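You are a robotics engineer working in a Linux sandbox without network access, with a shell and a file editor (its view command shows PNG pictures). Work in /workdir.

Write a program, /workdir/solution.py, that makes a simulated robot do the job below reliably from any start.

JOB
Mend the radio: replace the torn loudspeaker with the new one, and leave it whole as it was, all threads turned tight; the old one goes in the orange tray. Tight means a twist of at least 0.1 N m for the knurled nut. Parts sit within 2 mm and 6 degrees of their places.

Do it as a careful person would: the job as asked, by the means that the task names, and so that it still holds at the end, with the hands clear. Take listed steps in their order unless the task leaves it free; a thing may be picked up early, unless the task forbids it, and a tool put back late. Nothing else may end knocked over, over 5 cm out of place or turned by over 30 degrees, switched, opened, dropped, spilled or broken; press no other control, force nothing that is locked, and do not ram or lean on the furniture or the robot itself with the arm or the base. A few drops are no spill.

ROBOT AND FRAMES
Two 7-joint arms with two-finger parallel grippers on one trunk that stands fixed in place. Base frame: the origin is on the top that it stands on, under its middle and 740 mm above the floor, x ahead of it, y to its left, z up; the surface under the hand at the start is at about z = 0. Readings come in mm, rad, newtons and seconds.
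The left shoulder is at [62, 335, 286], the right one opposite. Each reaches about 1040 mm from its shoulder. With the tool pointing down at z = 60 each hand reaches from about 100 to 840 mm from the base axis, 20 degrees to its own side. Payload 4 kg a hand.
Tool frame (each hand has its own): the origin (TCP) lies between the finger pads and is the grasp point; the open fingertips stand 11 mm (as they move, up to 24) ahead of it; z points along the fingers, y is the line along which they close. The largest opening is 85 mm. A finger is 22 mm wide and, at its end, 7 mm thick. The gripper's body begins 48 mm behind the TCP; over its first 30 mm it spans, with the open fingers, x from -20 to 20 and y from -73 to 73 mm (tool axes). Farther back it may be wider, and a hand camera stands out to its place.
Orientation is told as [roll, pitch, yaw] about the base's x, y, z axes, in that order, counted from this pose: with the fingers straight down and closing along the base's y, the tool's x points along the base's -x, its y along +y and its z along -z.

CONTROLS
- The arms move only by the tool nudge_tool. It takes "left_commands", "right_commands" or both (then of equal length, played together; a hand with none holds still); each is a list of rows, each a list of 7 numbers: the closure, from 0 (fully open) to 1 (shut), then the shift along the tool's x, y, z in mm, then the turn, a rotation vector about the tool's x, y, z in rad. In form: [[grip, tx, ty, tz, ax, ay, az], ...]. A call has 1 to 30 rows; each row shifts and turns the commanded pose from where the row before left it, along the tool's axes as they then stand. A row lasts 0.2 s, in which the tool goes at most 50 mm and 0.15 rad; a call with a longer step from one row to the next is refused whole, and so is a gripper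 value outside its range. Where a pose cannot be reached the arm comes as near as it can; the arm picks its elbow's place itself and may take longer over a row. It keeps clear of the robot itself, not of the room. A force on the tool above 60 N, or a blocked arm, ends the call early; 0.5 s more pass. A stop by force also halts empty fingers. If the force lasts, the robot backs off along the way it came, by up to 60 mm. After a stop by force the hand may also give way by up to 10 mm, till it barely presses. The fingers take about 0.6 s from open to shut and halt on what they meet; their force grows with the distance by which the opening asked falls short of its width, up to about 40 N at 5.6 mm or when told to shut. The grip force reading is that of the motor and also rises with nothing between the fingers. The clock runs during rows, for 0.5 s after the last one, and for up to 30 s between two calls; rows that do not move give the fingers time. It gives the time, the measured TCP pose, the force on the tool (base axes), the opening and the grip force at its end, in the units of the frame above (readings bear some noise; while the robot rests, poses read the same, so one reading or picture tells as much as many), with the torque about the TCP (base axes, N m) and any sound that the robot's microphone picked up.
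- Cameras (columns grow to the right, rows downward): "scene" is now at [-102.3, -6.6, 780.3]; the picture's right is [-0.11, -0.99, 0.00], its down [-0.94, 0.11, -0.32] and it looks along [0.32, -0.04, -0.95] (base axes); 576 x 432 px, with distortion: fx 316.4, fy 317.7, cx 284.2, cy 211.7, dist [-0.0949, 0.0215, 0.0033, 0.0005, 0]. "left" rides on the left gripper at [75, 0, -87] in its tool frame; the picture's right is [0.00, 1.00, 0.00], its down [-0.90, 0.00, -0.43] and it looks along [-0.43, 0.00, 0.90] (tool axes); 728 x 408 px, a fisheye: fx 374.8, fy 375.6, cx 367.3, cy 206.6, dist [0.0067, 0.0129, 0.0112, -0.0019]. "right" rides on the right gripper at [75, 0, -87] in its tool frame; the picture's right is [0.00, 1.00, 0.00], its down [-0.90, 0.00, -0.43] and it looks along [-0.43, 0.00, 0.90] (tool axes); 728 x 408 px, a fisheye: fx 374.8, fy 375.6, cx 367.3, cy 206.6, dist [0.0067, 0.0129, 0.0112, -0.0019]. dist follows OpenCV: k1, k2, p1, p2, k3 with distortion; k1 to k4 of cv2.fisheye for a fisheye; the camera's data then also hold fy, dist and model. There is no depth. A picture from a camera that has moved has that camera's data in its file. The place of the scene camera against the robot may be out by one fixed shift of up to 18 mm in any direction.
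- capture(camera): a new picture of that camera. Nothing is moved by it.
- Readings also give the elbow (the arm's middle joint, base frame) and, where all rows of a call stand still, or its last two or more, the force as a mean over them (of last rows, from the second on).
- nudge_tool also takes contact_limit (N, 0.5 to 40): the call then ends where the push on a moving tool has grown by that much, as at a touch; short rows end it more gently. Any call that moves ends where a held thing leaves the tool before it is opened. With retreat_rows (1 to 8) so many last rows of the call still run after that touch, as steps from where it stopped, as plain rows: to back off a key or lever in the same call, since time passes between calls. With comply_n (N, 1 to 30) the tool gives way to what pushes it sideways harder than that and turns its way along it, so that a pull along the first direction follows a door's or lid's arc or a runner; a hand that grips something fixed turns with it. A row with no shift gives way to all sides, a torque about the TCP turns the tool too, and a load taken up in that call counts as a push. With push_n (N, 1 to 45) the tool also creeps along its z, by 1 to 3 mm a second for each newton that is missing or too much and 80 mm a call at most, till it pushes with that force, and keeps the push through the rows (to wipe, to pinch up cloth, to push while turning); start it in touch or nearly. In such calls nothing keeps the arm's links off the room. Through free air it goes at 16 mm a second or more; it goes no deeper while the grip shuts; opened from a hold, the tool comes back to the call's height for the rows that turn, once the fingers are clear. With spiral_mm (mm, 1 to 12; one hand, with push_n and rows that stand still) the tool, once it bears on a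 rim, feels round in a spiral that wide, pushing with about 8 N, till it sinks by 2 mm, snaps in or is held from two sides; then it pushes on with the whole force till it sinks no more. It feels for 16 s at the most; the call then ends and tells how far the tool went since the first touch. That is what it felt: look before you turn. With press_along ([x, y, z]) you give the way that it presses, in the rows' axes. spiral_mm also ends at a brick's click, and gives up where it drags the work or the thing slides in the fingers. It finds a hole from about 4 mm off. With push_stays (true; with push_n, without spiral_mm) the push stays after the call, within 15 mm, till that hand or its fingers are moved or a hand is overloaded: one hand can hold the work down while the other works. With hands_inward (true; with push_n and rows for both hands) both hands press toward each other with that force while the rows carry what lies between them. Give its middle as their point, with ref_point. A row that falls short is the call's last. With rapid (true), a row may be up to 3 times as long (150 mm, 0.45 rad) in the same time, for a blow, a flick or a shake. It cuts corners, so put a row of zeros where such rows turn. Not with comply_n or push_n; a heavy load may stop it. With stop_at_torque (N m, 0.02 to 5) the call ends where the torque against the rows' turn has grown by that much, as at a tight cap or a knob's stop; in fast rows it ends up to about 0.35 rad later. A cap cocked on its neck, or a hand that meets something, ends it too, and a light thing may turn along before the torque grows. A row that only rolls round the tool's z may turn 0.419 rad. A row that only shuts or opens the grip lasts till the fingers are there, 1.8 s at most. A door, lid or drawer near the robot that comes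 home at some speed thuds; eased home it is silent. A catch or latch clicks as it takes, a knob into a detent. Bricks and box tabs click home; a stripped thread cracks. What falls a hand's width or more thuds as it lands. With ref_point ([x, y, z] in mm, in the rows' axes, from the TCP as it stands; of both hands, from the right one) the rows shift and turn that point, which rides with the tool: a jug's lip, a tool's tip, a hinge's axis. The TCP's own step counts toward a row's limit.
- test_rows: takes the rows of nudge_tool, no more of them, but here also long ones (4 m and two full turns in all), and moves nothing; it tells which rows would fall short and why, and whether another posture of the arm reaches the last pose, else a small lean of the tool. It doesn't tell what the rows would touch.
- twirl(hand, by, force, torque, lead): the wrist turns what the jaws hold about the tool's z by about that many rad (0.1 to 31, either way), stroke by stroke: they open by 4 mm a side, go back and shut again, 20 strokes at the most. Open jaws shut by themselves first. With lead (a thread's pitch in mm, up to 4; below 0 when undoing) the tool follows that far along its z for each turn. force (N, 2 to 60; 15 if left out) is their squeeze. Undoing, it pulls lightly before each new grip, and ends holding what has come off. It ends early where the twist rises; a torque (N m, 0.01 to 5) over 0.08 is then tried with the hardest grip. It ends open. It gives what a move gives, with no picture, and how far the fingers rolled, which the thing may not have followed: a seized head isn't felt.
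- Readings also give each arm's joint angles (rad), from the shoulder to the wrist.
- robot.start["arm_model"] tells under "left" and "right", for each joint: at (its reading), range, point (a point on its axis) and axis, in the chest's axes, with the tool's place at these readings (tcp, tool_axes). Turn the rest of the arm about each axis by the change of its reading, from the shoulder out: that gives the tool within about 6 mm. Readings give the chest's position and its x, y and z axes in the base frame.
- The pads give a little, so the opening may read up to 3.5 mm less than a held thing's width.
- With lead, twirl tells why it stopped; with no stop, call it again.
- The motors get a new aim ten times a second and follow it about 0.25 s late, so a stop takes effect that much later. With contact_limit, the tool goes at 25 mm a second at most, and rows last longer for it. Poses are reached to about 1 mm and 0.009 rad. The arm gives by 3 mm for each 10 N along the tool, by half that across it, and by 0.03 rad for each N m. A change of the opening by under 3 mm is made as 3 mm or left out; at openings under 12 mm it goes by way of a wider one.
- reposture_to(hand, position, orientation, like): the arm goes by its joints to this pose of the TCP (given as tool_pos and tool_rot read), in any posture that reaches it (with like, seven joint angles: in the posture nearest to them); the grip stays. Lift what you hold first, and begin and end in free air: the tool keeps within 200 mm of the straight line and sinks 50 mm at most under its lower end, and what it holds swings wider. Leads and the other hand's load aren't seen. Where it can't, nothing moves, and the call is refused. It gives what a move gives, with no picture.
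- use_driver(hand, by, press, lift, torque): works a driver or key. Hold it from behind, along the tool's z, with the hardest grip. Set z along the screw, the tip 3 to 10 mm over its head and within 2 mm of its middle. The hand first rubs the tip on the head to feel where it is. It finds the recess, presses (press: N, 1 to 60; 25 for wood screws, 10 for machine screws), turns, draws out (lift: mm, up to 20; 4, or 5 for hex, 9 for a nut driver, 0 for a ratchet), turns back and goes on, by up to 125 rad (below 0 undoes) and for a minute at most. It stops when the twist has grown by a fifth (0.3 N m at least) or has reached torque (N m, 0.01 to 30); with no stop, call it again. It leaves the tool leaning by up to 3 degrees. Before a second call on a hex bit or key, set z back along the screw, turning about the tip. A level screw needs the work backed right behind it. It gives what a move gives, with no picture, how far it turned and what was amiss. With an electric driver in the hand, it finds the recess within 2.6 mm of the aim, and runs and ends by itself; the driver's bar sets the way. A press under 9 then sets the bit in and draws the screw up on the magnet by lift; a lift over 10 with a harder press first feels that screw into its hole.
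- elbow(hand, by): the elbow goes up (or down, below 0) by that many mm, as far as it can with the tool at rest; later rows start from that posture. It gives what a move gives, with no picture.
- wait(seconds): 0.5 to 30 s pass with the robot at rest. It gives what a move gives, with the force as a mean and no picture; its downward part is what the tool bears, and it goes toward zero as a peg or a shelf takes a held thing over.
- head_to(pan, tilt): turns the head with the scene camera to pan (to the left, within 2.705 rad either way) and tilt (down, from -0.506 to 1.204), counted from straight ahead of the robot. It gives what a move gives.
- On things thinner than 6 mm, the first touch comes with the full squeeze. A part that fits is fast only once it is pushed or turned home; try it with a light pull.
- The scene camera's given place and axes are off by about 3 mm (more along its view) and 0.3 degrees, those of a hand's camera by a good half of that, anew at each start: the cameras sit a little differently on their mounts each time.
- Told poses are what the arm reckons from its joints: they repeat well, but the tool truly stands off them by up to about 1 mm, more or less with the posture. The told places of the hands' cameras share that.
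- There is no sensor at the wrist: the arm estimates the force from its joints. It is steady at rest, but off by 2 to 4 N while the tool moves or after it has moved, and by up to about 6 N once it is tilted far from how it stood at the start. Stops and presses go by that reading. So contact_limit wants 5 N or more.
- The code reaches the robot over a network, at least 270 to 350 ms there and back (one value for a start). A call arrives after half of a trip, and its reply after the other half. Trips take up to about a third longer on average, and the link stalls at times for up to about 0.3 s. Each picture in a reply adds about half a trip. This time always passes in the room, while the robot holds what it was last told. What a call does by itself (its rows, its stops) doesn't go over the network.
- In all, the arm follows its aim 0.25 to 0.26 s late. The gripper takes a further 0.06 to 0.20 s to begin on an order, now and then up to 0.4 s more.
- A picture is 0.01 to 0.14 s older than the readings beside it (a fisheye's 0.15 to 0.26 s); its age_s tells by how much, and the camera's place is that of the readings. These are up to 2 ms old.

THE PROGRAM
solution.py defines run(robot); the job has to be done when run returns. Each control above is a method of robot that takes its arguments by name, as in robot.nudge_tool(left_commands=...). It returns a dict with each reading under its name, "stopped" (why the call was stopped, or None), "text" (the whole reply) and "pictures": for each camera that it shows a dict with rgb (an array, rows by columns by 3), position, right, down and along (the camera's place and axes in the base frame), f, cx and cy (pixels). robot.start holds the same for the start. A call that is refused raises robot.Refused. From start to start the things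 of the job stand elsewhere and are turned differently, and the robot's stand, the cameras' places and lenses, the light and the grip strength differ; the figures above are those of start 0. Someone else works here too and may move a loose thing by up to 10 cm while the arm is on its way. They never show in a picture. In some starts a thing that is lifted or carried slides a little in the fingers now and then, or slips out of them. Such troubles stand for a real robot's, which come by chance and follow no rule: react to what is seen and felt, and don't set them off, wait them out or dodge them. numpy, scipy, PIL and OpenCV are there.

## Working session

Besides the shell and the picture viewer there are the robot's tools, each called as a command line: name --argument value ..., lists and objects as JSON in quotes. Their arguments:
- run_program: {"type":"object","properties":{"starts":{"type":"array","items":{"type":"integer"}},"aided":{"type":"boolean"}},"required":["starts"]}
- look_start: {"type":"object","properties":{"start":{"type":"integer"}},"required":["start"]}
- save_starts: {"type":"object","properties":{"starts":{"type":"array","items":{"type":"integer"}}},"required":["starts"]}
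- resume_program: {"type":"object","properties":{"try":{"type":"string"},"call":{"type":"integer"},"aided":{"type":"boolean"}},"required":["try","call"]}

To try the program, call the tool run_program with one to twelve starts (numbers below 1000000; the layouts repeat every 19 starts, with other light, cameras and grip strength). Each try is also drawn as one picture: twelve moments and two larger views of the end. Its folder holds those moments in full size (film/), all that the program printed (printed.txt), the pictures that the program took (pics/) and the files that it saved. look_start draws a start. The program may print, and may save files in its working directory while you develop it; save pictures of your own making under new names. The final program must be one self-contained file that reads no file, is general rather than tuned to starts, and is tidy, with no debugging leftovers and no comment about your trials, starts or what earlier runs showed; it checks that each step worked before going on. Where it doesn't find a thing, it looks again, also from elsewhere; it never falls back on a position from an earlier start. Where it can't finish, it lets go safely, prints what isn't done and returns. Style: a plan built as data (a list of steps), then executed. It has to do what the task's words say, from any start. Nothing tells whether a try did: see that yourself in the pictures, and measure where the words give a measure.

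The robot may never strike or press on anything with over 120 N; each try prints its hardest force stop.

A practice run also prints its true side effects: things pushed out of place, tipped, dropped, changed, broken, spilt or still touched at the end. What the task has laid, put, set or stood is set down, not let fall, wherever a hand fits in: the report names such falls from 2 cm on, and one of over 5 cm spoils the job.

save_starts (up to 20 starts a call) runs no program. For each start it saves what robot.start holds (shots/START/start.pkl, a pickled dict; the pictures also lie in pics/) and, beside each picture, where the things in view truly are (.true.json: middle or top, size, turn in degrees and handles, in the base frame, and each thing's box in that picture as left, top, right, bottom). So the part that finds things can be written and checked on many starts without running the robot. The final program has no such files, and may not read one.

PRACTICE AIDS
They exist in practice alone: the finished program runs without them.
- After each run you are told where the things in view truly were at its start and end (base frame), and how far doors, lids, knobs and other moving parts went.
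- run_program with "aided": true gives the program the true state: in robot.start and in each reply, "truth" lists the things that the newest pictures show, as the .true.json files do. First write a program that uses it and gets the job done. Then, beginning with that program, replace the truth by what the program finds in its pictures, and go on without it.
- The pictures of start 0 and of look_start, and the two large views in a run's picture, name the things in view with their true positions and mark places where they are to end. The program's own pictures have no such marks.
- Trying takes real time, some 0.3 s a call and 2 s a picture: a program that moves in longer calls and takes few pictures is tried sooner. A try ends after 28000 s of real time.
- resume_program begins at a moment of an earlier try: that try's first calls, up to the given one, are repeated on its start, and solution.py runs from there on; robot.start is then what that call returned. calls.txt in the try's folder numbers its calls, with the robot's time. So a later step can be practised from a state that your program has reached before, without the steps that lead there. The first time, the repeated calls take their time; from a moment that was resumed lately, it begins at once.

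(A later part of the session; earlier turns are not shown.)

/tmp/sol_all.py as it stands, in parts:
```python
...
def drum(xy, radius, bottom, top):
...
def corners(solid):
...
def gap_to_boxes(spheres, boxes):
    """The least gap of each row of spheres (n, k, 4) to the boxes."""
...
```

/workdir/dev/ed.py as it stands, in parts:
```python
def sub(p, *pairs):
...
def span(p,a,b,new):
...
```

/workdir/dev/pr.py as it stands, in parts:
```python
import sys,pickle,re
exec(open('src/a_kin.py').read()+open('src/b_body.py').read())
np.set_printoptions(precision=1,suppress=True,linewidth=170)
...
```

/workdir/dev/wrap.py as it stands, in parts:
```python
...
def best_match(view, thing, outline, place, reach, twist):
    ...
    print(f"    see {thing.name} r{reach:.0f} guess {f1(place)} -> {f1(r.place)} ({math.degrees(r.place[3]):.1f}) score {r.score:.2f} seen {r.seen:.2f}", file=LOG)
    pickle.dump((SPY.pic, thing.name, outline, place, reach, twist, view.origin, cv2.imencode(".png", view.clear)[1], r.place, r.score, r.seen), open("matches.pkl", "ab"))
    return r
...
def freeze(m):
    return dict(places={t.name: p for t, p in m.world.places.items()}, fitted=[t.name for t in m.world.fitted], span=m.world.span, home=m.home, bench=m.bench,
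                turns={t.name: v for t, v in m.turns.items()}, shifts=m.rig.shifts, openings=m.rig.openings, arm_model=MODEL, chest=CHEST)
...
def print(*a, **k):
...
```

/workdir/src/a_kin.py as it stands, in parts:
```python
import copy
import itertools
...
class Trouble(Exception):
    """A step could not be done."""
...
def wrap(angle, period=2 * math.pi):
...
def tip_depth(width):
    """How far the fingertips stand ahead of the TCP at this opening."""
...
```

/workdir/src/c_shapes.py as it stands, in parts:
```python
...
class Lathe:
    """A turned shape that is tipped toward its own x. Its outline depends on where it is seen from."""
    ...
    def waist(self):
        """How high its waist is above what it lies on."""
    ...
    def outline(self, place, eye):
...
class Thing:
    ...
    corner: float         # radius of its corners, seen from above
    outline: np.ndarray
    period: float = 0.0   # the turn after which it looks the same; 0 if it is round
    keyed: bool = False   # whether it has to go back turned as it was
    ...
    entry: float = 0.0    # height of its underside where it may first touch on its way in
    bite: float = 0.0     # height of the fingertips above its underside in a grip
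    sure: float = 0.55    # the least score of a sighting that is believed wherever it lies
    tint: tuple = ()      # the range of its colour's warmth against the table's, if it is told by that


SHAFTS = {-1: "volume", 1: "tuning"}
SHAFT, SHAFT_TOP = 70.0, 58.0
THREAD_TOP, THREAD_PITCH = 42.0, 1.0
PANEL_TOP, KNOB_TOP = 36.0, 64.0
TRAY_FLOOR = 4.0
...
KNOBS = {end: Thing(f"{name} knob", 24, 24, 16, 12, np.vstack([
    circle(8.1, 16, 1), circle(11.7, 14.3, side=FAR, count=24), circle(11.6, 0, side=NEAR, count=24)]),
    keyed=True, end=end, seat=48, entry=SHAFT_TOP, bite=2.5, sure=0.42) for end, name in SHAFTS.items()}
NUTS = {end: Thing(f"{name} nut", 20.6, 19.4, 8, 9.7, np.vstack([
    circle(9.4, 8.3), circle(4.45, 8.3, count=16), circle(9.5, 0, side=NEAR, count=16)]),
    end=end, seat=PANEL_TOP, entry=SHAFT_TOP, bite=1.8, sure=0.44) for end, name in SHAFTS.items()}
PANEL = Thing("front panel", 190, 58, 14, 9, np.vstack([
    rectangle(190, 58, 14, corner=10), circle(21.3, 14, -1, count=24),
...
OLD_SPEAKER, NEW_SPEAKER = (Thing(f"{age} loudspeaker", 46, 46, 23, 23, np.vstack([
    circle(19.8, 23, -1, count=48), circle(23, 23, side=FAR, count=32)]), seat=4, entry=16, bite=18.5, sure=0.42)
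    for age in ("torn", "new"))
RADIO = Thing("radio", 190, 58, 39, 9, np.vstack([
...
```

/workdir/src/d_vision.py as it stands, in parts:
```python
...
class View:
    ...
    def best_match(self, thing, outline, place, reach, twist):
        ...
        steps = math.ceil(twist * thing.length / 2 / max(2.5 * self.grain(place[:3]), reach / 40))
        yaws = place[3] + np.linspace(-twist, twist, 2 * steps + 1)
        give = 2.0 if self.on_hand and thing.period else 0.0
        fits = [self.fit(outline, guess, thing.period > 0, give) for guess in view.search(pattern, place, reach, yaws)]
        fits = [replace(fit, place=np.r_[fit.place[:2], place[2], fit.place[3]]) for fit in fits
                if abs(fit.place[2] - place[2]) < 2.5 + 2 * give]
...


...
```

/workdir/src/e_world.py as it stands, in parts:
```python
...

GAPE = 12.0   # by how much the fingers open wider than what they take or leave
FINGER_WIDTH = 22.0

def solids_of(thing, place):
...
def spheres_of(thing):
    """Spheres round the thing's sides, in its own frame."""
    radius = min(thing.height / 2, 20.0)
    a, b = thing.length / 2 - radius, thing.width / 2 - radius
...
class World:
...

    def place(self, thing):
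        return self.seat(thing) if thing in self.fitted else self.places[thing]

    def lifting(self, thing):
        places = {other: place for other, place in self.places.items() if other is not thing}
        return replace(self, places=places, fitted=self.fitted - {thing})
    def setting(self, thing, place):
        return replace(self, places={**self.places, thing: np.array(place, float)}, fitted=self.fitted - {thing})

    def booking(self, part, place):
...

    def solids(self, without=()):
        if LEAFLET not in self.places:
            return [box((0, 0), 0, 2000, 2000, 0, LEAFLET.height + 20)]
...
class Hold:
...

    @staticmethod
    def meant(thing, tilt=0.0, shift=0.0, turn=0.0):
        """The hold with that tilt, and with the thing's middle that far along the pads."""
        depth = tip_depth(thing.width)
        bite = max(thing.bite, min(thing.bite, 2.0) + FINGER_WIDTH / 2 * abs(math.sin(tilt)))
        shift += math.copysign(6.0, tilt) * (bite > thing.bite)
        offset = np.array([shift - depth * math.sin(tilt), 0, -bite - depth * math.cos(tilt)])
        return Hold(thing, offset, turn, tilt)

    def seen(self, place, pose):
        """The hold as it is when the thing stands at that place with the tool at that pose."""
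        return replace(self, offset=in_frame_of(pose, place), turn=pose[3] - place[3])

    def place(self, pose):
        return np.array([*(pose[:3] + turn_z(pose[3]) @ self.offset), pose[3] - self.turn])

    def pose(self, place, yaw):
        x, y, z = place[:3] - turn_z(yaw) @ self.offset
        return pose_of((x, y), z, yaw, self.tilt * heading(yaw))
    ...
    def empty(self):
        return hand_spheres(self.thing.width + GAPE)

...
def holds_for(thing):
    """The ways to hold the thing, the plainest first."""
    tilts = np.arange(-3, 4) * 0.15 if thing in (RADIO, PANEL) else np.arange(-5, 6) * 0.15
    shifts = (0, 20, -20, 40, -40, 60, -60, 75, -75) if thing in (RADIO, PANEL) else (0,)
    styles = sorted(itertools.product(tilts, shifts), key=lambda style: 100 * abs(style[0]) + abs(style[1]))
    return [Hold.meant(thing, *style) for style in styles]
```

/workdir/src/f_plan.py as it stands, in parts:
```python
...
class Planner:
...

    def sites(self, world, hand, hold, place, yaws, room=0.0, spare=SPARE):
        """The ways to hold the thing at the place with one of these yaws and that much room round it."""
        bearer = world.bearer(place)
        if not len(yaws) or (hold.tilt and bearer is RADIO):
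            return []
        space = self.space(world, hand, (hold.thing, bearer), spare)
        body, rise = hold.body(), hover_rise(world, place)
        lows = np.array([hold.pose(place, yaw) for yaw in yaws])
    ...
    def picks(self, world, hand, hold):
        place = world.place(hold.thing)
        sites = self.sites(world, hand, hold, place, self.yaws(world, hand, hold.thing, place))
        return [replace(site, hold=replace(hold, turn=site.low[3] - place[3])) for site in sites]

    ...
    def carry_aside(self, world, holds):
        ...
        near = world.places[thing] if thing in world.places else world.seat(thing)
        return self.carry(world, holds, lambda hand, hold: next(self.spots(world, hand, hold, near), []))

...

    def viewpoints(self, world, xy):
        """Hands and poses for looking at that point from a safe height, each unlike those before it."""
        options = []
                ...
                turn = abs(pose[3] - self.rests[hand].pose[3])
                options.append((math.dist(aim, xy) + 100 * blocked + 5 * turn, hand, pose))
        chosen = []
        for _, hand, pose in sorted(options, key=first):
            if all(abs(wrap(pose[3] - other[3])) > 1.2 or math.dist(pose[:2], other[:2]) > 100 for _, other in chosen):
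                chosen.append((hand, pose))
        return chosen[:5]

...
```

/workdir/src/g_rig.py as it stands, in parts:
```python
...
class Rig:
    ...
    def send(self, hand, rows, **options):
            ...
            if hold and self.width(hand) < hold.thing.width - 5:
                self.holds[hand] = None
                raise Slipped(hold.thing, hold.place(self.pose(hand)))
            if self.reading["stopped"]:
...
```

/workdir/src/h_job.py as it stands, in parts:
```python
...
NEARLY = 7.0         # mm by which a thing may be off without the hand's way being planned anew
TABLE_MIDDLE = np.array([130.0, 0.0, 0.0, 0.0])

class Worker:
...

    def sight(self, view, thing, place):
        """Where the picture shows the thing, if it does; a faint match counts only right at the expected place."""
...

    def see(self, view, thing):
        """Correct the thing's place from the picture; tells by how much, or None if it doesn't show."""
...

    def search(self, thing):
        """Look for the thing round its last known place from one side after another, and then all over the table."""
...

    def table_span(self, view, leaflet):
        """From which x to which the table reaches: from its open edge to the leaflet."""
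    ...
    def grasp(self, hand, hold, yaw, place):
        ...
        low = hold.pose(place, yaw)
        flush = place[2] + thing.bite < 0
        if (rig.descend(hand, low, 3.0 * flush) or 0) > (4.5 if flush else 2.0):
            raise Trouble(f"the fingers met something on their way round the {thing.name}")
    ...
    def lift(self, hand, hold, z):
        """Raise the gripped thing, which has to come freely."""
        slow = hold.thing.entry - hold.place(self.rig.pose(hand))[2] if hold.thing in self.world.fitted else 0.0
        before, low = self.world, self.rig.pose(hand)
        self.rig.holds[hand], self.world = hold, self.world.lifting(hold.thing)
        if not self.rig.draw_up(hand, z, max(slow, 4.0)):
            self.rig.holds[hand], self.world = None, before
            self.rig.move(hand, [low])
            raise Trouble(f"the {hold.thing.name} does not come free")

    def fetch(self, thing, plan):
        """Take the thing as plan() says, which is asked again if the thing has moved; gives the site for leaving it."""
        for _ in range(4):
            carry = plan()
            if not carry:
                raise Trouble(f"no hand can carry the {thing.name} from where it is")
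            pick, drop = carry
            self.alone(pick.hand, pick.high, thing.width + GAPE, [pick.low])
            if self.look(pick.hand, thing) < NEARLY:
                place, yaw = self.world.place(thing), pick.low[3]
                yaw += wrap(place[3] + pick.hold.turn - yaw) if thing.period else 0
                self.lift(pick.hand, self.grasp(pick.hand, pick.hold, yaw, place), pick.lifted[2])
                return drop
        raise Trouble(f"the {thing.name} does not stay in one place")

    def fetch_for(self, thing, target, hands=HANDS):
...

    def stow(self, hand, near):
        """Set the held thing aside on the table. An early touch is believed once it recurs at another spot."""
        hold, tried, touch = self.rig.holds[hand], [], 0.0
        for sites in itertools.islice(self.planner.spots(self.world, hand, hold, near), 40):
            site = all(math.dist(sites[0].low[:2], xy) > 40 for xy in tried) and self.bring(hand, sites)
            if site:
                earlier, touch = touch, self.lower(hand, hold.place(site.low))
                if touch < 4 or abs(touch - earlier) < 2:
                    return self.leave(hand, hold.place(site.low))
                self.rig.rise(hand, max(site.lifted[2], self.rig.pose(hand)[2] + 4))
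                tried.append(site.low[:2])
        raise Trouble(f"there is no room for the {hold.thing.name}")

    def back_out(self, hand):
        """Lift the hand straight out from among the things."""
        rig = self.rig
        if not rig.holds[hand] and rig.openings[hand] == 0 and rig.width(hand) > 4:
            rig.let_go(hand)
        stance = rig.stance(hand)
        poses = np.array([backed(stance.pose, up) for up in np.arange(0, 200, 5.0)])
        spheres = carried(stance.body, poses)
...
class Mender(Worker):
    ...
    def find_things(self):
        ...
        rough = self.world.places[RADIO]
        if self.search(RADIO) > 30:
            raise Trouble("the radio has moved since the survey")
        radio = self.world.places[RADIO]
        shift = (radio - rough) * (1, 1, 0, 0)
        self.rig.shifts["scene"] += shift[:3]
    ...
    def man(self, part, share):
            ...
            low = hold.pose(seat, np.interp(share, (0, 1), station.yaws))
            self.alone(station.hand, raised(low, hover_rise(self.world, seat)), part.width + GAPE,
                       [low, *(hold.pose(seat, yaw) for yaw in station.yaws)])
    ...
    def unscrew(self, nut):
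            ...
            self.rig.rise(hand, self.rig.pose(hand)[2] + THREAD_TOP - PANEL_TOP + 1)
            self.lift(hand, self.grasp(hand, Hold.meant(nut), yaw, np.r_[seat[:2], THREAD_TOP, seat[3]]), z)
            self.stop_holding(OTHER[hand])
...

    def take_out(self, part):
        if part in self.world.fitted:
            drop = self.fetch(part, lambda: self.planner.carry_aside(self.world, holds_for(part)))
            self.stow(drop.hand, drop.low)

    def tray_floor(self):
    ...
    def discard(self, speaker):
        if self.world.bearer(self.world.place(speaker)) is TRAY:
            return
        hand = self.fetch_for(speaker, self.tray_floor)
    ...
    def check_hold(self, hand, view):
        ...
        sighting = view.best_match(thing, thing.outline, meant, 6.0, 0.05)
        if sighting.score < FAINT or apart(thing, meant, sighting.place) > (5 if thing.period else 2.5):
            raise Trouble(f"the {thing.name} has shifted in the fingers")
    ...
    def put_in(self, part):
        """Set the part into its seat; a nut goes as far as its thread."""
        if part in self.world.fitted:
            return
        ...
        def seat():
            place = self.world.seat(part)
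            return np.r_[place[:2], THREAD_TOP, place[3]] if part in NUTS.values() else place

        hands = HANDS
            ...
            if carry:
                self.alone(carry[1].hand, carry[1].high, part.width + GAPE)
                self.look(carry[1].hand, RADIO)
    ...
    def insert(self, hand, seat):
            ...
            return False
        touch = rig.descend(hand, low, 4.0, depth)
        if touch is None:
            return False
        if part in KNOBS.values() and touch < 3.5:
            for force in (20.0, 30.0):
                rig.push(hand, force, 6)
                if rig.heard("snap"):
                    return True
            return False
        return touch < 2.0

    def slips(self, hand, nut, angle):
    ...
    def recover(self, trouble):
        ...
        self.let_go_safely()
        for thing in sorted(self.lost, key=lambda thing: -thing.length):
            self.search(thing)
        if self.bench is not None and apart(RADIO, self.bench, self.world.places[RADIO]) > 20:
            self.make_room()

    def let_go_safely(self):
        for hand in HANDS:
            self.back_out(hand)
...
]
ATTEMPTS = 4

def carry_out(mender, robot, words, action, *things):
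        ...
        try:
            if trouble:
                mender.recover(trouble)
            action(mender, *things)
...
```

View /tmp/o.png

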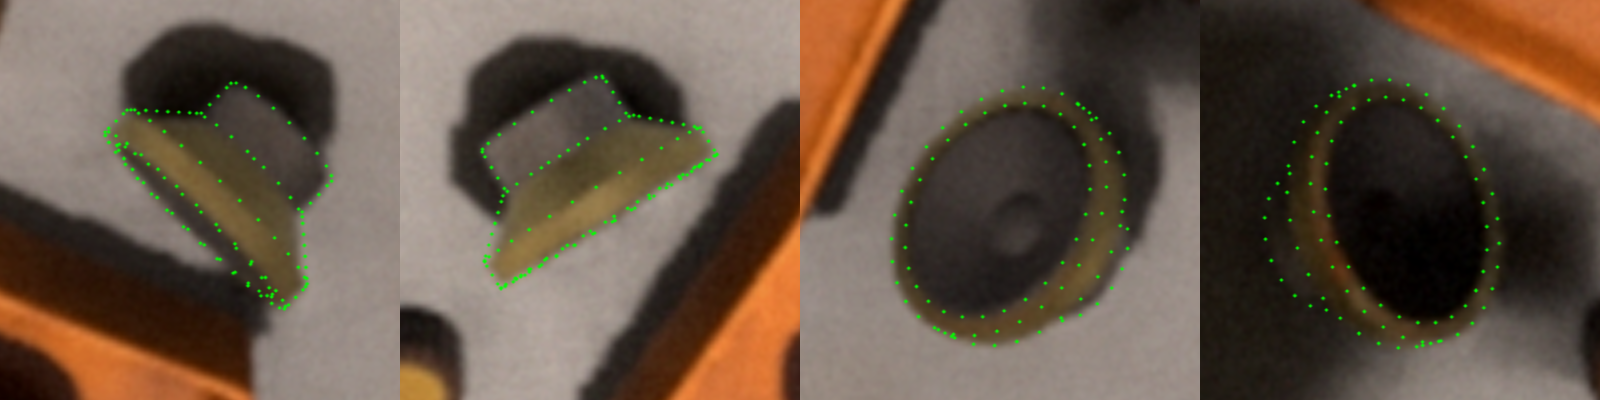

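```bash
cd /workdir && rm -rf bak && mkdir bak && cp src/*.py bak/ && cd dev && python3 - <<'E'
from ed import *
sub('c_shapes.py',
('''    bite: float = 0.0     # height of the fingertips above its underside in a grip
''','''    proud: float = 2.0    # how far above its seat it may come to a stop and still be in
    bite: float = 0.0     # height of the fingertips above its underside in a grip
    gape: float = 12.0    # by how much the fingers open wider to take or leave it
'''),
('''if it is told by that

''','''if it is told by that
    waist: float = 0.0    # height of the point about which it is turned upright
    tip: float = 0.0      # by how much it has tipped over
    righted: object = None   # what it is once it has been turned up by one stage

'''),
('''    outline: np.ndarray
''','''    outline: object       # rows of edges, or a lathe
'''),
('PANEL_TOP, KNOB_TOP = 36.0, 64.0','CASE_TOP, PANEL_TOP, KNOB_TOP = 22.0, 36.0, 64.0'),
('entry=SHAFT_TOP, bite=2.5, sure=0.42)','entry=SHAFT_TOP, proud=3.5, bite=2.5, sure=0.42, waist=8)\n   '),
('bite=1.8, sure=0.44)','bite=1.8, sure=0.44, waist=4)'),
(''' seat=4, entry=16, bite=18.5, sure=0.42)
    for age''','''
    seat=4, entry=16, proud=4.0, bite=16.5, gape=7.0, sure=0.42, waist=21) for age'''))
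open('/workdir/src/c_shapes.py','a').write('''

def with_tipped(part, profile, *angles):
    """The part and what it is when it lies tipped over by each of these angles, in degrees."""
    shapes = [part]
    for tip in map(math.radians, angles):
        lathe = Lathe(np.array(profile, float) - (0, part.waist), tip)
        height = lathe.waist() + np.max(lathe.profile @ (math.sin(tip), math.cos(tip)))
        shapes.append(replace(part, name=f"tipped {part.name}", height=height, outline=lathe, period=2 * math.pi,
                              keyed=True, bite=0.0, waist=lathe.waist(), tip=tip, righted=shapes[-1]))
    return shapes


SHAPES = {shape: shapes for shapes in (
    *[with_tipped(knob, [(3, 0), (11.8, 0), (11.7, 14.3), (8.1, 16)], 90, 180) for knob in KNOBS.values()],
    *[with_tipped(nut, [(4.4, 0), (9.6, 0), (9.6, 8), (4.4, 8)], 90) for nut in NUTS.values()],
    *[with_tipped(speaker, [(13, 0), (13.5, 9.5), (23, 17.3), (23, 23), (19.8, 23)], 60)
      for speaker in (OLD_SPEAKER, NEW_SPEAKER)],
    *[[thing] for thing in (PANEL, RING, RADIO, TRAY, LEAFLET)]) for shape in shapes}
''')
sub('d_vision.py',
('''        fits = [self.fit(outline, guess, thing.period > 0, give) for guess in view.search(pattern, place, reach, yaws)]
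''','''        tiles = (-2, 0, 2) if thing.tip and reach > 60 else (0,)
        reach /= len(tiles)
        fits = [self.fit(outline, guess, thing.period > 0, give) for i, j in itertools.product(tiles, tiles)
                for guess in view.search(pattern, place + (i * reach, j * reach, 0, 0), reach, yaws)]
'''),
('''        yaws = place[3] + np.linspace(-twist, twist, 2 * steps + 1)
        give = 2.0 if self.on_hand and thing.period else 0.0''','''        yaws = place[3] + np.linspace(-twist, twist, 2 * steps + 1)
        give = 2.0 if self.on_hand and thing.period and not thing.tip else 0.0'''))
sub('e_world.py',
('GAPE = 12.0   # by how much the fingers open wider than what they take or leave\n',''),
('radius = min(thing.height / 2, 20.0)','radius = min(thing.height / 2, thing.width / 2.9)'),
('''    def place(self, thing):
''','''    def landing(self, part):
        """Where the part comes to rest when it is put in; a nut gets as far as its thread."""
        seat = self.seat(part)
        return np.r_[seat[:2], THREAD_TOP, seat[3]] if part in NUTS.values() else seat

    def place(self, thing):
'''),
('if other is not thing}','if other not in SHAPES[thing]}'),
('''        return replace(self, places={**self.places, thing: np.array(place, float)}, fitted=self.fitted - {thing})
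''','''        return self.lifting(thing).booking(thing, np.array(place, float))
'''),
('''    def solids(self, without=()):
''','''    def floor(self, xy):
        """The height of what a thing would stand on at that point."""
        radio = PANEL_TOP if PANEL in self.fitted else CASE_TOP
        return {RADIO: radio, TRAY: TRAY_FLOOR, None: 0.0}[self.bearer(np.r_[xy[:2], TRAY_FLOOR])]

    def shafts(self):
        return [drum(self.seat(nut), 12 if nut in self.fitted else 4.5, 0, KNOB_TOP) for nut in NUTS.values()]

    def discarded(self):
        return any(self.bearer(self.places[shape]) is TRAY for shape in SHAPES[OLD_SPEAKER] if shape in self.places)

    def strays(self):
        """The parts that lie tipped over, or loose on the radio or in the tray, where they don't belong."""
        return [thing for thing, place in self.unbooked().places.items() if (thing.tip or self.bearer(place))
                and not (thing in SHAPES[OLD_SPEAKER] and self.discarded())]

    def solids(self, without=()):
'''),
('''    def seen(self, place, pose):
''','''    @staticmethod
    def by_waist(thing, tilt, turn):
        """The hold on a tipped thing, with the fingertips as far past its waist as the floor lets them go."""
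        past = min(7.0, (thing.waist - 1.5 - FINGER_WIDTH / 2 * abs(math.sin(tilt))) / math.cos(tilt))
        depth = tip_depth(thing.width) - past
        return Hold(thing, np.array([-depth * math.sin(tilt), 0, -depth * math.cos(tilt) - thing.waist]), turn, tilt)

    def righted(self):
        """The hold as it is once the hand has turned a tipped thing up by one stage."""
        thing, next_stage = self.thing, self.thing.righted
        if not next_stage:
            return self
        by = (next_stage.tip - thing.tip) * math.cos(self.turn)
        offset = Rotation.from_rotvec([0, by, 0]).apply(self.offset + (0, 0, thing.waist)) - (0, 0, next_stage.waist)
        return Hold(next_stage, offset, self.turn, self.tilt + by)

    def seen(self, place, pose):
'''),
('self.thing.width + GAPE','self.thing.width + self.thing.gape'),
('''    """The ways to hold the thing, the plainest first."""
''','''    """The ways to hold the thing, the plainest first."""
    if thing.tip:
        by = thing.tip - thing.righted.tip
        return [Hold.by_waist(thing, *style) for tilt in by / 2 + np.array([0, 0.13, 0.26, -0.26, 0.52])
                if by - 0.8 < tilt < 1.05 for style in ((tilt, 0.0), (tilt - by, math.pi))]
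'''))
sub('f_plan.py',
('''    def sites(self, world, hand, hold, place, yaws, room=0.0, spare=SPARE):''','''    def sites(self, world, hand, hold, place, yaws, room=0.0, spare=SPARE, taking=False):'''),
('''        if not len(yaws) or (hold.tilt and bearer is RADIO):
            return []
        space = self.space(world, hand, (hold.thing, bearer), spare)
        body, rise = hold.body(), hover_rise(world, place)''','''        seated = bearer is RADIO and not hold.thing.tip and math.dist(place[:2], world.seat(hold.thing)[:2]) < 8
        if not len(yaws) or (hold.tilt and seated):
            return []
        space = self.space(world, hand, (hold.thing, bearer), spare)
        if bearer is RADIO and not seated:
            space.solids += world.shafts()
        body, rise = hold.empty() if taking else hold.body(), hover_rise(world, place)'''),
('''        sites = self.sites(world, hand, hold, place, self.yaws(world, hand, hold.thing, place))
''','''        yaws = self.yaws(world, hand, hold.thing, place, hold.turn if hold.thing.tip else None)
        sites = self.sites(world, hand, hold, place, yaws, taking=True)
'''),
('''        return self.carry(world, holds, lambda hand, hold: next(self.spots(world, hand, hold, near), []))''',
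'''        lifted = world.lifting(thing)
        return self.carry(world, holds, lambda hand, hold: next(self.spots(lifted, hand, hold.righted(), near), []))'''),
('''    def viewpoints(self, world, xy):
        """Hands and poses for looking at that point from a safe height, each unlike those before it."""''','''    def viewpoints(self, world, xy, handy=None, past=()):
        """Hands and poses for looking at that point from a safe height, each unlike those before it and the past ones."""'''),
('100 * blocked + 5 * turn, hand','100 * blocked + 5 * turn - 40 * (hand == handy), hand'),
('''            if all(abs(wrap(pose[3] - other[3])) > 1.2 or math.dist(pose[:2], other[:2]) > 100 for _, other in chosen):
''','''            if all(abs(wrap(pose[3] - other[3])) > 1.2 or math.dist(pose[:2], other[:2]) > 100
                   for _, other in (*past, *chosen)):
'''))
sub('g_rig.py',('''        self.holds[hand] = None
        self.jaws(hand, self.width(hand) + GAPE)''','''        gape = self.holds[hand].thing.gape if self.holds[hand] else Thing.gape
        self.holds[hand] = None
        self.jaws(hand, self.width(hand) + gape)'''))
span('h_job.py','    def sight(self, view, thing, place):','    def see(self','''    def unobstructed(self, view, thing, place):
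        """The view without what is known to be something else than the thing at that place."""
        hulls = self.world.hulls((*SHAPES[thing], self.world.bearer(place)))
        hulls += [corners(solids_of(hold.thing, hold.place(self.rig.pose(hand)))[0])
                  for hand, hold in self.rig.holds.items() if hold]
        return view.hiding(hulls=hulls)

    def sight(self, view, thing, place):
        """Where the picture shows the thing, if it does; a faint match counts only right at the expected place."""
        view, faint = self.unobstructed(view, thing, place), None
        for reach, twist, in_view in ((9.0, 0.1, 0.2), (30.0, 0.3, 0.35), (STRAY, math.pi, 0.5)):
            sighting = view.best_match(thing, self.world.outline(thing), place, reach, twist)
            expected = apart(thing, place, sighting.place) < 4.5 and sighting.seen > 0.2
            if sighting.score > thing.sure and (sighting.seen > in_view or expected):
                return sighting.place
            if sighting.score > FAINT and expected:
                faint = sighting.place
        return faint

''')
span('h_job.py','    def search(self, thing):','    def table_span(','''    def take_stock(self, view, site):
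        """Check on the things that someone may have moved to the site; tells whether any had been moved."""
        own, before = site.hold.thing, self.world
        shares = {thing: self.unobstructed(view, thing, place).fit(before.outline(thing), place).seen
                  for thing, place in before.unbooked().places.items() if thing not in (LEAFLET, *SHAPES[own])
                  and math.dist(place[:2], site.low[:2]) < STRAY + (thing.length + own.length) / 2}
        for thing in sorted(shares, key=shares.get, reverse=True):
            place = self.sight(view, thing, before.places[thing])
            if place is None and shares[thing] > 0.8:
                self.lost.add(thing)
            elif place is not None and apart(thing, place, before.places[thing]) > 2 * NEARLY:
                self.world = self.world.setting(thing, place)
                self.lost.discard(thing)
        return self.world is not before

    def views(self, xy, count, handy=None, past=()):
        """Pictures of that point from up to so many sides, each with the hand and the pose that it is taken from."""
        for hand, pose in self.planner.viewpoints(self.world, xy, handy, past)[:count]:
            with contextlib.suppress(Trouble):
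                self.alone(hand, pose, LOOK_OPENING)
                yield self.rig.view(hand), hand, pose

    def suspects(self, view, thing, xy):
        """Sightings round that point of the thing in any way that it may have come to rest, the best first."""
        world, found = self.world, []
        floors = [(xy, 0.0)]
        if thing.seat:
            floors += [(place[:2], world.floor(place)) for place in (world.places[RADIO], world.places[TRAY])
                       if math.dist(place[:2], xy) < 1.5 * STRAY]
            seat = world.landing(thing)
            found += [(thing, self.unobstructed(view, thing, seat).best_match(thing, thing.outline, seat, 5.0, 0.1))]
        for shape, (middle, z) in itertools.product(SHAPES[thing], floors):
            guess = np.array([*middle, z, 0.0])
            clear = self.unobstructed(view, thing, guess).hiding(hulls=map(corners, world.shafts() if z else ()))
            sighting = clear.best_match(shape, world.outline(shape), guess, STRAY, math.pi)
            if not thing.seat or world.floor(sighting.place) == z:
                found.append((shape, sighting))
        return sorted(((shape, sighting) for shape, sighting in found if sighting.score > FAINT and sighting.seen > 0.4),
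                      key=lambda suspect: -suspect[1].score)

    def search(self, thing):
        """Look for the thing round its last known place and then all over the table, till two views agree on it."""
        last, hand = self.world.place(thing)[:2], None
        table = [np.array([x, y]) for x in np.linspace(*self.world.span, 5)[1::2] for y in (-255, -85, 85, 255)]
        for xy, count in [(last, 4), *((xy, 1) for xy in sorted(table, key=lambda xy: math.dist(xy, last)))]:
            for view, hand, pose in self.views(xy, count, hand):
                for shape, one in self.suspects(view, SHAPES[thing][0], xy)[:2]:
                    for again, *_ in self.views(one.place[:2], 1, hand, [(hand, pose)]):
                        other = self.unobstructed(again, shape, one.place).best_match(
                            shape, self.world.outline(shape), one.place, 9.0, 0.15)
                        if (other.score > FAINT and other.seen > 0.3 and one.score + other.score > 2 * shape.sure
                                and math.dist(one.place[:2], other.place[:2]) < NEARLY):
                            self.world = self.world.setting(shape, other.place)
                            return True
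        return False

''')
sub('h_job.py',
('''TABLE_MIDDLE =''','''STRAY = 120.0        # mm by which a thing may have been moved or have rolled away
TABLE_MIDDLE ='''),
('''        flush = place[2] + thing.bite < 0
''','''        flush = not hold.tilt and place[2] + thing.bite < self.world.lifting(thing).floor(place) - 0.5
'''),
('''        slow = hold.thing.entry - hold.place(self.rig.pose(hand))[2] if hold.thing in self.world.fitted else 0.0
        before, low = self.world, self.rig.pose(hand)
''','''        before, low = self.world, self.rig.pose(hand)
        slow = hold.thing.entry - hold.place(low)[2] if before.bearer(hold.place(low)) is RADIO else 0.0
'''),
('''            raise Trouble(f"the {hold.thing.name} does not come free")
''','''            raise Trouble(f"the {hold.thing.name} does not come free")
        self.rig.holds[hand] = hold.righted()
'''),
('''            pick, drop = carry
            self.alone(pick.hand, pick.high, thing.width + GAPE, [pick.low])
            if self.look(pick.hand, thing) < NEARLY:
''','''            pick, drop = carry
            if thing.length > 50 and self.world.bearer(drop.hold.place(drop.low)) is None and any(
                    self.take_stock(view, drop) for view, *_ in self.views(drop.low[:2], 1, pick.hand)):
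                continue
            self.alone(pick.hand, pick.high, thing.width + thing.gape, [pick.low])
            view = self.rig.view(pick.hand)
            if self.look(pick.hand, thing, view) < NEARLY and (thing in self.world.fitted
                                                               or not self.take_stock(view, pick)):
'''),
('''        for _ in range(4):
            carry = plan()''','''        for _ in range(5):
            carry = plan()'''),
('''    def back_out(self, hand):''','''    def put_aside(self, thing):
        drop = self.fetch(thing, lambda: self.planner.carry_aside(self.world, holds_for(thing)))
        self.stow(drop.hand, drop.low)

    def back_out(self, hand):'''),
('''        if self.search(RADIO) > 30:
            raise Trouble("the radio has moved since the survey")
        radio = self.world.places[RADIO]
''','''        if not self.search(RADIO) or apart(RADIO, rough, self.world.places[RADIO]) > 30:
            raise Trouble("the radio is not where the survey showed it")
        radio = self.world.places[RADIO]
'''),
('hover_rise(self.world, seat)), part.width + GAPE,','hover_rise(self.world, seat)), part.width + part.gape,'),
('carry[1].high, part.width + GAPE)','carry[1].high, part.width + part.gape)'),
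('yaw, np.r_[seat[:2], THREAD_TOP, seat[3]]), z)','yaw, self.world.landing(nut)), z)'),
('''            drop = self.fetch(part, lambda: self.planner.carry_aside(self.world, holds_for(part)))
            self.stow(drop.hand, drop.low)
''','''            if part in self.world.places and not self.planner.carry_aside(self.world, holds_for(part)):
                spot = solids_of(part, self.world.places[part])
                for thing, place in self.world.unbooked().places.items():
                    if thing.seat and gap_to_boxes(np.array([[[*place[:3], thing.length / 2]]]), spot)[0] < 18:
                        self.put_aside(thing)
            self.put_aside(part)
'''),
('''    def take_out(self, part):
''','''    def take_out(self, part):
        """Lay a large part aside, clearing the spot that is booked for it if there is no other."""
'''),
('''        if self.world.bearer(self.world.place(speaker)) is TRAY:
''','''        if self.world.discarded():
'''),
('(5 if thing.period else 2.5)','(5 if thing.period else 3.5)'),
('''        """Set the part into its seat; a nut goes as far as its thread."""
''',''),
('''            place = self.world.seat(part)
            return np.r_[place[:2], THREAD_TOP, place[3]] if part in NUTS.values() else place
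''','''            return self.world.landing(part)
'''),
('''        touch = rig.descend(hand, low, 4.0, depth)
        if touch is None:
            return False
        if part in KNOBS.values() and touch < 3.5:
''','''        touch = rig.descend(hand, low, 6.5, depth)
        if touch is None or touch > part.proud:
            return False
        if part in KNOBS.values():
'''),('''        return touch < 2.0
''','''        return True
'''),
('''        for thing in sorted(self.lost, key=lambda thing: -thing.length):
            self.search(thing)
''','''        for thing in sorted(self.lost, key=lambda thing: -thing.length):
            if thing in self.world.places and not self.search(thing):
                print(f"The {thing.name} is nowhere to be seen.")
        self.lost.clear()
        while strays := self.world.strays():
            self.put_aside(strays[0])
'''),
('''            if trouble:
                mender.recover''','''            if trouble or mender.lost:
                mender.recover'''),('ATTEMPTS = 4','ATTEMPTS = 5'))
span('h_job.py','    def stow(self, hand, near):','    def put_aside(','''    def stow(self, hand, near):
        """Set the held thing aside on the table, at a spot that is seen and felt to be free."""
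        rig, hold, tried = self.rig, self.rig.holds[hand], []
        for _ in range(5):
            spots = itertools.islice(self.planner.spots(self.world, hand, hold, near), 40)
            site = next(filter(None, (self.bring(hand, sites) for sites in spots
                                      if all(math.dist(sites[0].low[:2], xy) > 40 for xy in tried))), None)
            if not site:
                break
            if self.take_stock(rig.view(hand), site):
                continue
            if self.lower(hand, hold.place(site.low)) > FOOTING and tried:
                rig.push(hand, 14.0, 8)
            if rig.pose(hand)[2] - site.low[2] < FOOTING:
                return self.leave(hand, hold.place(site.low))
            rig.rise(hand, max(site.lifted[2], rig.pose(hand)[2] + 4))
            tried.append(site.low[:2])
        raise Trouble(f"there is no room for the {hold.thing.name}")

''')
sub('h_job.py',('TABLE_MIDDLE =','FOOTING = 7.0        # mm by which a thing that has slid in the fingers may touch down early\nTABLE_MIDDLE ='))
sub('a_kin.py',('import copy','import contextlib\nimport copy'))
E
grep -n GAPE ../src/*.py; cat lib.py | head -20; sed -i 's/^THINGS = {t.name: t for t in \[.*/THINGS = {t.name + ("" if t.tip < 2 else " 180"): t for t in SHAPES}/' wrap.py sh.py; sed -i 's/places={t.name: p for t, p in m.world.places.items()}/places={t.name + ("" if t.tip < 2 else " 180"): p for t, p in m.world.places.items()}/; s/pickle.dump((SPY.pic, thing.name, outline, place/pickle.dump((SPY.pic, thing.name, outline if not thing.tip else round(thing.tip, 2), place/' wrap.py; ./mk.sh
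```

```text
import glob,sys,pickle,os
import numpy as np
np.set_printoptions(precision=2, suppress=True, linewidth=170)
SRC=''.join(open(f).read() for f in sorted(glob.glob('/workdir/src/*.py')))
open('/tmp/sol_all.py','w').write(SRC)
exec(compile(SRC,'/tmp/sol_all.py','exec'))
```

```bash
cd /workdir && wc -l src/*.py && ls dev && cat src/a_kin.py src/b_body.py
```

```text
   149 src/a_kin.py
    92 src/b_body.py
   156 src/c_shapes.py
   213 src/d_vision.py
   194 src/e_world.py
   419 src/f_plan.py
   144 src/g_rig.py
   688 src/h_job.py
  2055 total
b1.py
b2.py
ba.py
base.py
cam.py
common.py
crop.py
d1.py
d2.py
d3.py
d4.py
d5.py
d6.py
d7.py
d8.py
d9.py
e1.py
e10.py
e11.py
e12.py
e13.py
e14.py
e15.py
e16.py
e2.py
e3.py
e4.py
e5.py
e6.py
e7.py
e8.py
e9.py
ed.py
el.py
er.py
ev.py
fake.py
hs.py
kin0.py
l1.py
lg.py
lib.py
mk.sh
mont.py
mv.py
ov.py
p1.py
p2.py
pr.py
rc.py
rc2.py
rect.py
sh.py
t1.py
t2.py
t3.py
t4.py
t5.py
t6.py
truths.py
v1.py
v2.py
v3.py
v4.py
wrap.py
x1.py
z1.py
import contextlib
import copy
import itertools
import math
from dataclasses import dataclass, replace

import cv2
import numpy as np
from scipy.ndimage import gaussian_filter1d
from scipy.spatial.transform import Rotation

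HANDS = ("left", "right")
OTHER = {"left": "right", "right": "left"}
SIDE = {"left": 1, "right": -1}
DOWN = np.diag([-1.0, 1.0, -1.0])


class Trouble(Exception):
    """A step could not be done."""


# ---------------------------------------------------------------- geometry
# A pose is [x, y, z, yaw, lean_x, lean_y]: the tool points down, is turned by yaw and is then
# leant, the wrist going toward (lean_x, lean_y) by the length of that vector in rad.
# A place is [x, y, z, yaw]: the middle of an upright thing's underside, and the way of its length.

def wrap(angle, period=2 * math.pi):
    return (angle + period / 2) % period - period / 2


def heading(angle):
    return np.array([math.cos(angle), math.sin(angle)])


def turn_z(angle):
    c, s = math.cos(angle), math.sin(angle)
    return np.array([[c, -s, 0.0], [s, c, 0.0], [0.0, 0.0, 1.0]])


def pose_of(xy, z, yaw, lean=(0.0, 0.0)):
    return np.array([xy[0], xy[1], z, yaw, lean[0], lean[1]], float)


def at_height(pose, z):
    return pose_of(pose, z, pose[3], pose[4:])


def raised(pose, by):
    return at_height(pose, pose[2] + by)


def backed(poses, by):
    """One pose or several, drawn back along the tool till they are so much higher."""
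    poses = np.array(poses, float)
    back = axes_of(poses)[..., 2]
    poses[..., :3] += by * back / back[..., 2:]
    return poses


def axes_of(poses):
    """Tool axes (as columns) of one pose or of several."""
    poses = np.asarray(poses, float)
    zero = np.zeros_like(poses[..., 0])
    lean = Rotation.from_rotvec(np.stack([-poses[..., 5], poses[..., 4], zero], -1))
    yaw = Rotation.from_rotvec(np.stack([zero, zero, poses[..., 3]], -1))
    return (lean * yaw).as_matrix() @ DOWN


def pose_from(position, axes):
    back = -axes[:, 2]
    flat = math.hypot(back[0], back[1])
    lean = back[:2] * math.atan2(flat, back[2]) / max(flat, 1e-9)
    upright = Rotation.from_rotvec([lean[1], -lean[0], 0.0]).as_matrix() @ axes @ DOWN
    return pose_of(position, position[2], math.atan2(upright[1, 0], upright[0, 0]), lean)


def between(a, b, step, turn):
    """Poses along the straight way from a (left out) to b."""
    d = b - a
    n = max(np.linalg.norm(d[:3]) / step, (abs(d[3]) + np.linalg.norm(d[4:])) / turn)
    n = max(1, math.ceil(n - 1e-9))
    return a + d * (np.arange(1, n + 1) / n)[:, None]


def tip_depth(width):
    """How far the fingertips stand ahead of the TCP at this opening."""
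    return math.sqrt(57.0 ** 2 - (width / 2 - 6.0) ** 2) - 32.8


class Arm:
    """Kinematics of one arm, which spreads a motion over its joints by least squares."""

    def __init__(self, hand, model, chest):
        self.hand = hand
        self.home = np.array(model["at"], float)
        self.limits = np.array(model["range"], float)
        self.points = np.array(model["point"], float) + chest
        self.axes = np.array(model["axis"], float)
        self.axes /= np.linalg.norm(self.axes, axis=1)[:, None]
        self.tcp = np.array(model["tcp"], float) + chest
        self.tool = np.array(model["tool_axes"], float).T
        self.skew = np.array([np.cross(np.eye(3), axis) for axis in self.axes])
        self.skew2 = self.skew @ self.skew
        self.shoulder = np.array([*self.points[0, :2], self.points[1, 2]])

    def middle_yaw(self, xy):
        """The tool's yaw over that point when the last joint is in the middle of its range."""
        return SIDE[self.hand] * math.pi + math.atan2(xy[1] - self.shoulder[1], xy[0] - self.shoulder[0])

    def yaws(self, xy, anchor, step):
        """The yaws that the wrist allows over that point, in steps from the anchor."""
        middle = self.middle_yaw(xy)
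        return np.arange(anchor + math.ceil((middle - 3.0 - anchor) / step) * step, middle + 3.0, step)

    def room(self, joints):
        return np.minimum(joints - self.limits[:, 0], self.limits[:, 1] - joints)

    def forward(self, joints):
        """Joint points, joint axes, TCP and tool axes."""
        d = (joints - self.home)[:, None, None]
        turns = np.eye(3) + np.sin(d) * self.skew + (1 - np.cos(d)) * self.skew2
        chain = np.empty((8, 3, 3))
        chain[0] = np.eye(3)
        for i in range(7):
            chain[i + 1] = chain[i] @ turns[i]
        links = np.diff(np.vstack([self.points, self.tcp]), axis=0)
        points = self.points[0] + np.cumsum(np.einsum("nij,nj->ni", chain[1:], links), 0)
        axes = np.einsum("nij,nj->ni", chain[:7], self.axes)
        return np.vstack([self.points[0], points[:6]]), axes, points[6], chain[7] @ self.tool

    def follow(self, joints, poses, room):
        """Joint angles and joint points along the poses; None where a joint nears its limit."""
        states, frames = [], []
        points, axes, tcp, tool = self.forward(joints)
        for pose, aim in zip(poses, axes_of(poses)):
            for _ in range(2):
                e = aim @ tool.T
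                error = np.r_[(pose[:3] - tcp) / 1000,
                              (e[2, 1] - e[1, 2]) / 2, (e[0, 2] - e[2, 0]) / 2, (e[1, 0] - e[0, 1]) / 2]
                arms = (tcp - points) / 1000
                swing = axes[:, [1, 2, 0]] * arms[:, [2, 0, 1]] - axes[:, [2, 0, 1]] * arms[:, [1, 2, 0]]
                jacobian = np.hstack([swing, axes])
                joints = joints + jacobian @ np.linalg.solve(jacobian.T @ jacobian + 1e-6 * np.eye(6), error)
                points, axes, tcp, tool = self.forward(joints)
            if np.any(self.room(joints) < room) or np.linalg.norm(pose[:3] - tcp) > 5:
                return None
            states.append(joints)
            frames.append(points)
        return np.array(states), np.array(frames)


# ---------------------------------------------------------------- clearances
# The robot is a cloud of spheres [x, y, z, radius]; what stands in the room is boxes and drums.

def mirrored(rows):
    return rows + [(x, -y, z, r) for x, y, z, r in rows]


def finger_spheres(width):
    y, tip = width / 2, tip_depth(width)
    rows = [(x, y + 3.8, tip - up, 4.2) for x in (-7.2, 0.0, 7.2) for up in (4.2, 11.0)]
    rows += [(x, y + 6.0, tip - up, 7.5) for x in (-5.0, 5.0) for up in (20.0, 31.0)]
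    rows += [(x, y + out, tip - up, 12.0) for x in (-7.0, 7.0) for out, up in ((12.0, 46.0), (22.0, 56.0))]
    return np.array(mirrored(rows))


def palm_spheres(width):
    knuckle = 45.0 + width / 8
    rows = mirrored([(0, knuckle, -58, 20), (0, knuckle, -78, 20), (0, 24, -66, 22), (0, 20, -92, 26),
                     (54, 29, -156, 24), (20, 20, -158, 26)])
    rows += [(0, 0, -66, 22), (0, 0, -112, 39), (0, 0, -140, 41), (-36, 0, -92, 21),
             (78, 0, -98, 23), (54, 0, -110, 13), (58, 0, -158, 24)]
    rows += [(0, 0, -z, 42) for z in (175, 205, 235, 265, 295)]
    return np.array(rows, float)


def hand_spheres(width):
    return np.vstack([finger_spheres(width), palm_spheres(width)])


def link_spheres(frames):
    """Spheres along the upper arm and the forearm, for joint points of shape (n, 7, 3)."""
    parts = []
    for a, b, count, radius in ((1, 3, 11, 52.0), (3, 5, 9, 48.0)):
        share = np.linspace(0, 1, count)[None, :, None]
        centres = frames[:, a, None] * (1 - share) + frames[:, b, None] * share
        parts.append(np.concatenate([centres, np.full((len(frames), count, 1), radius)], 2))
    return np.concatenate(parts, 1)


def carried(spheres, poses):
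    """Spheres given in the tool's frame, in the base frame at each of the poses."""
    centres = np.einsum("nij,kj->nki", axes_of(poses), spheres[:, :3]) + poses[:, None, :3]
    return np.concatenate([centres, np.broadcast_to(spheres[:, 3:], centres.shape[:2] + (1,))], 2)


def rod(a, b, radius):
    count = math.ceil(math.dist(a, b) / (0.7 * radius)) + 1
    return np.c_[np.linspace(a, b, count), np.full(count, radius)]


def box(xy, yaw, length, width, bottom, top, rounding=0.0):
    """An upright box with rounded upright edges; a drum is a box that is all rounding."""
    return (xy[0], xy[1], (bottom + top) / 2, math.cos(yaw), math.sin(yaw),
            length / 2 - rounding, width / 2 - rounding, (top - bottom) / 2, rounding)


def drum(xy, radius, bottom, top):
    return box(xy, 0.0, 2 * radius, 2 * radius, bottom, top, radius)


def corners(solid):
    x, y, z, cos, sin, *half, rounding = solid
    signs = np.array(list(itertools.product((-1, 1), repeat=3)))
    return (x, y, z) + signs * np.add(half, (rounding, rounding, 0)) @ turn_z(math.atan2(sin, cos)).T


def gap_to_boxes(spheres, boxes):
    """The least gap of each row of spheres (n, k, 4) to the boxes."""
    if not len(boxes) or not spheres.shape[1]:
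        return np.full(len(spheres), np.inf)
    b = np.asarray(boxes, np.float32)
    s = spheres.astype(np.float32)[..., None]
    dx, dy = s[:, :, 0] - b[:, 0], s[:, :, 1] - b[:, 1]
    u = np.abs(dx * b[:, 3] + dy * b[:, 4]) - b[:, 5]
    v = np.abs(dy * b[:, 3] - dx * b[:, 4]) - b[:, 6]
    side = np.hypot(np.maximum(u, 0), np.maximum(v, 0)) + np.minimum(np.maximum(u, v), 0) - b[:, 8]
    up = np.abs(s[:, :, 2] - b[:, 2]) - b[:, 7]
    gap = np.hypot(np.maximum(side, 0), np.maximum(up, 0)) + np.minimum(np.maximum(side, up), 0)
    return (gap - s[:, :, 3]).min((1, 2))


def gap_to_spheres(spheres, others):
    a, b = spheres.astype(np.float32), others.astype(np.float32)
    square = (a[..., :3] ** 2).sum(-1)[..., None] + (b[:, :3] ** 2).sum(-1) - 2 * a[..., :3] @ b[:, :3].T
    return (np.sqrt(np.maximum(square, 0)) - a[..., 3:] - b[:, 3]).min((1, 2))


MAST = np.vstack([rod((0, 0, 110), (-150, 0, 760), 22), [(-130, 0, 800, 75)]])
STAND = [drum((0, 0), 52, 0, 62), box((0, 0), 0, 176, 60, 66, 112, 8), box((-45, 0), 0, 90, 60, 66, 150, 8),
         *[drum((60, 330 * side), radius, z, 286) for side in SIDE.values() for radius, z in ((48, 0), (58, 85))]]
```

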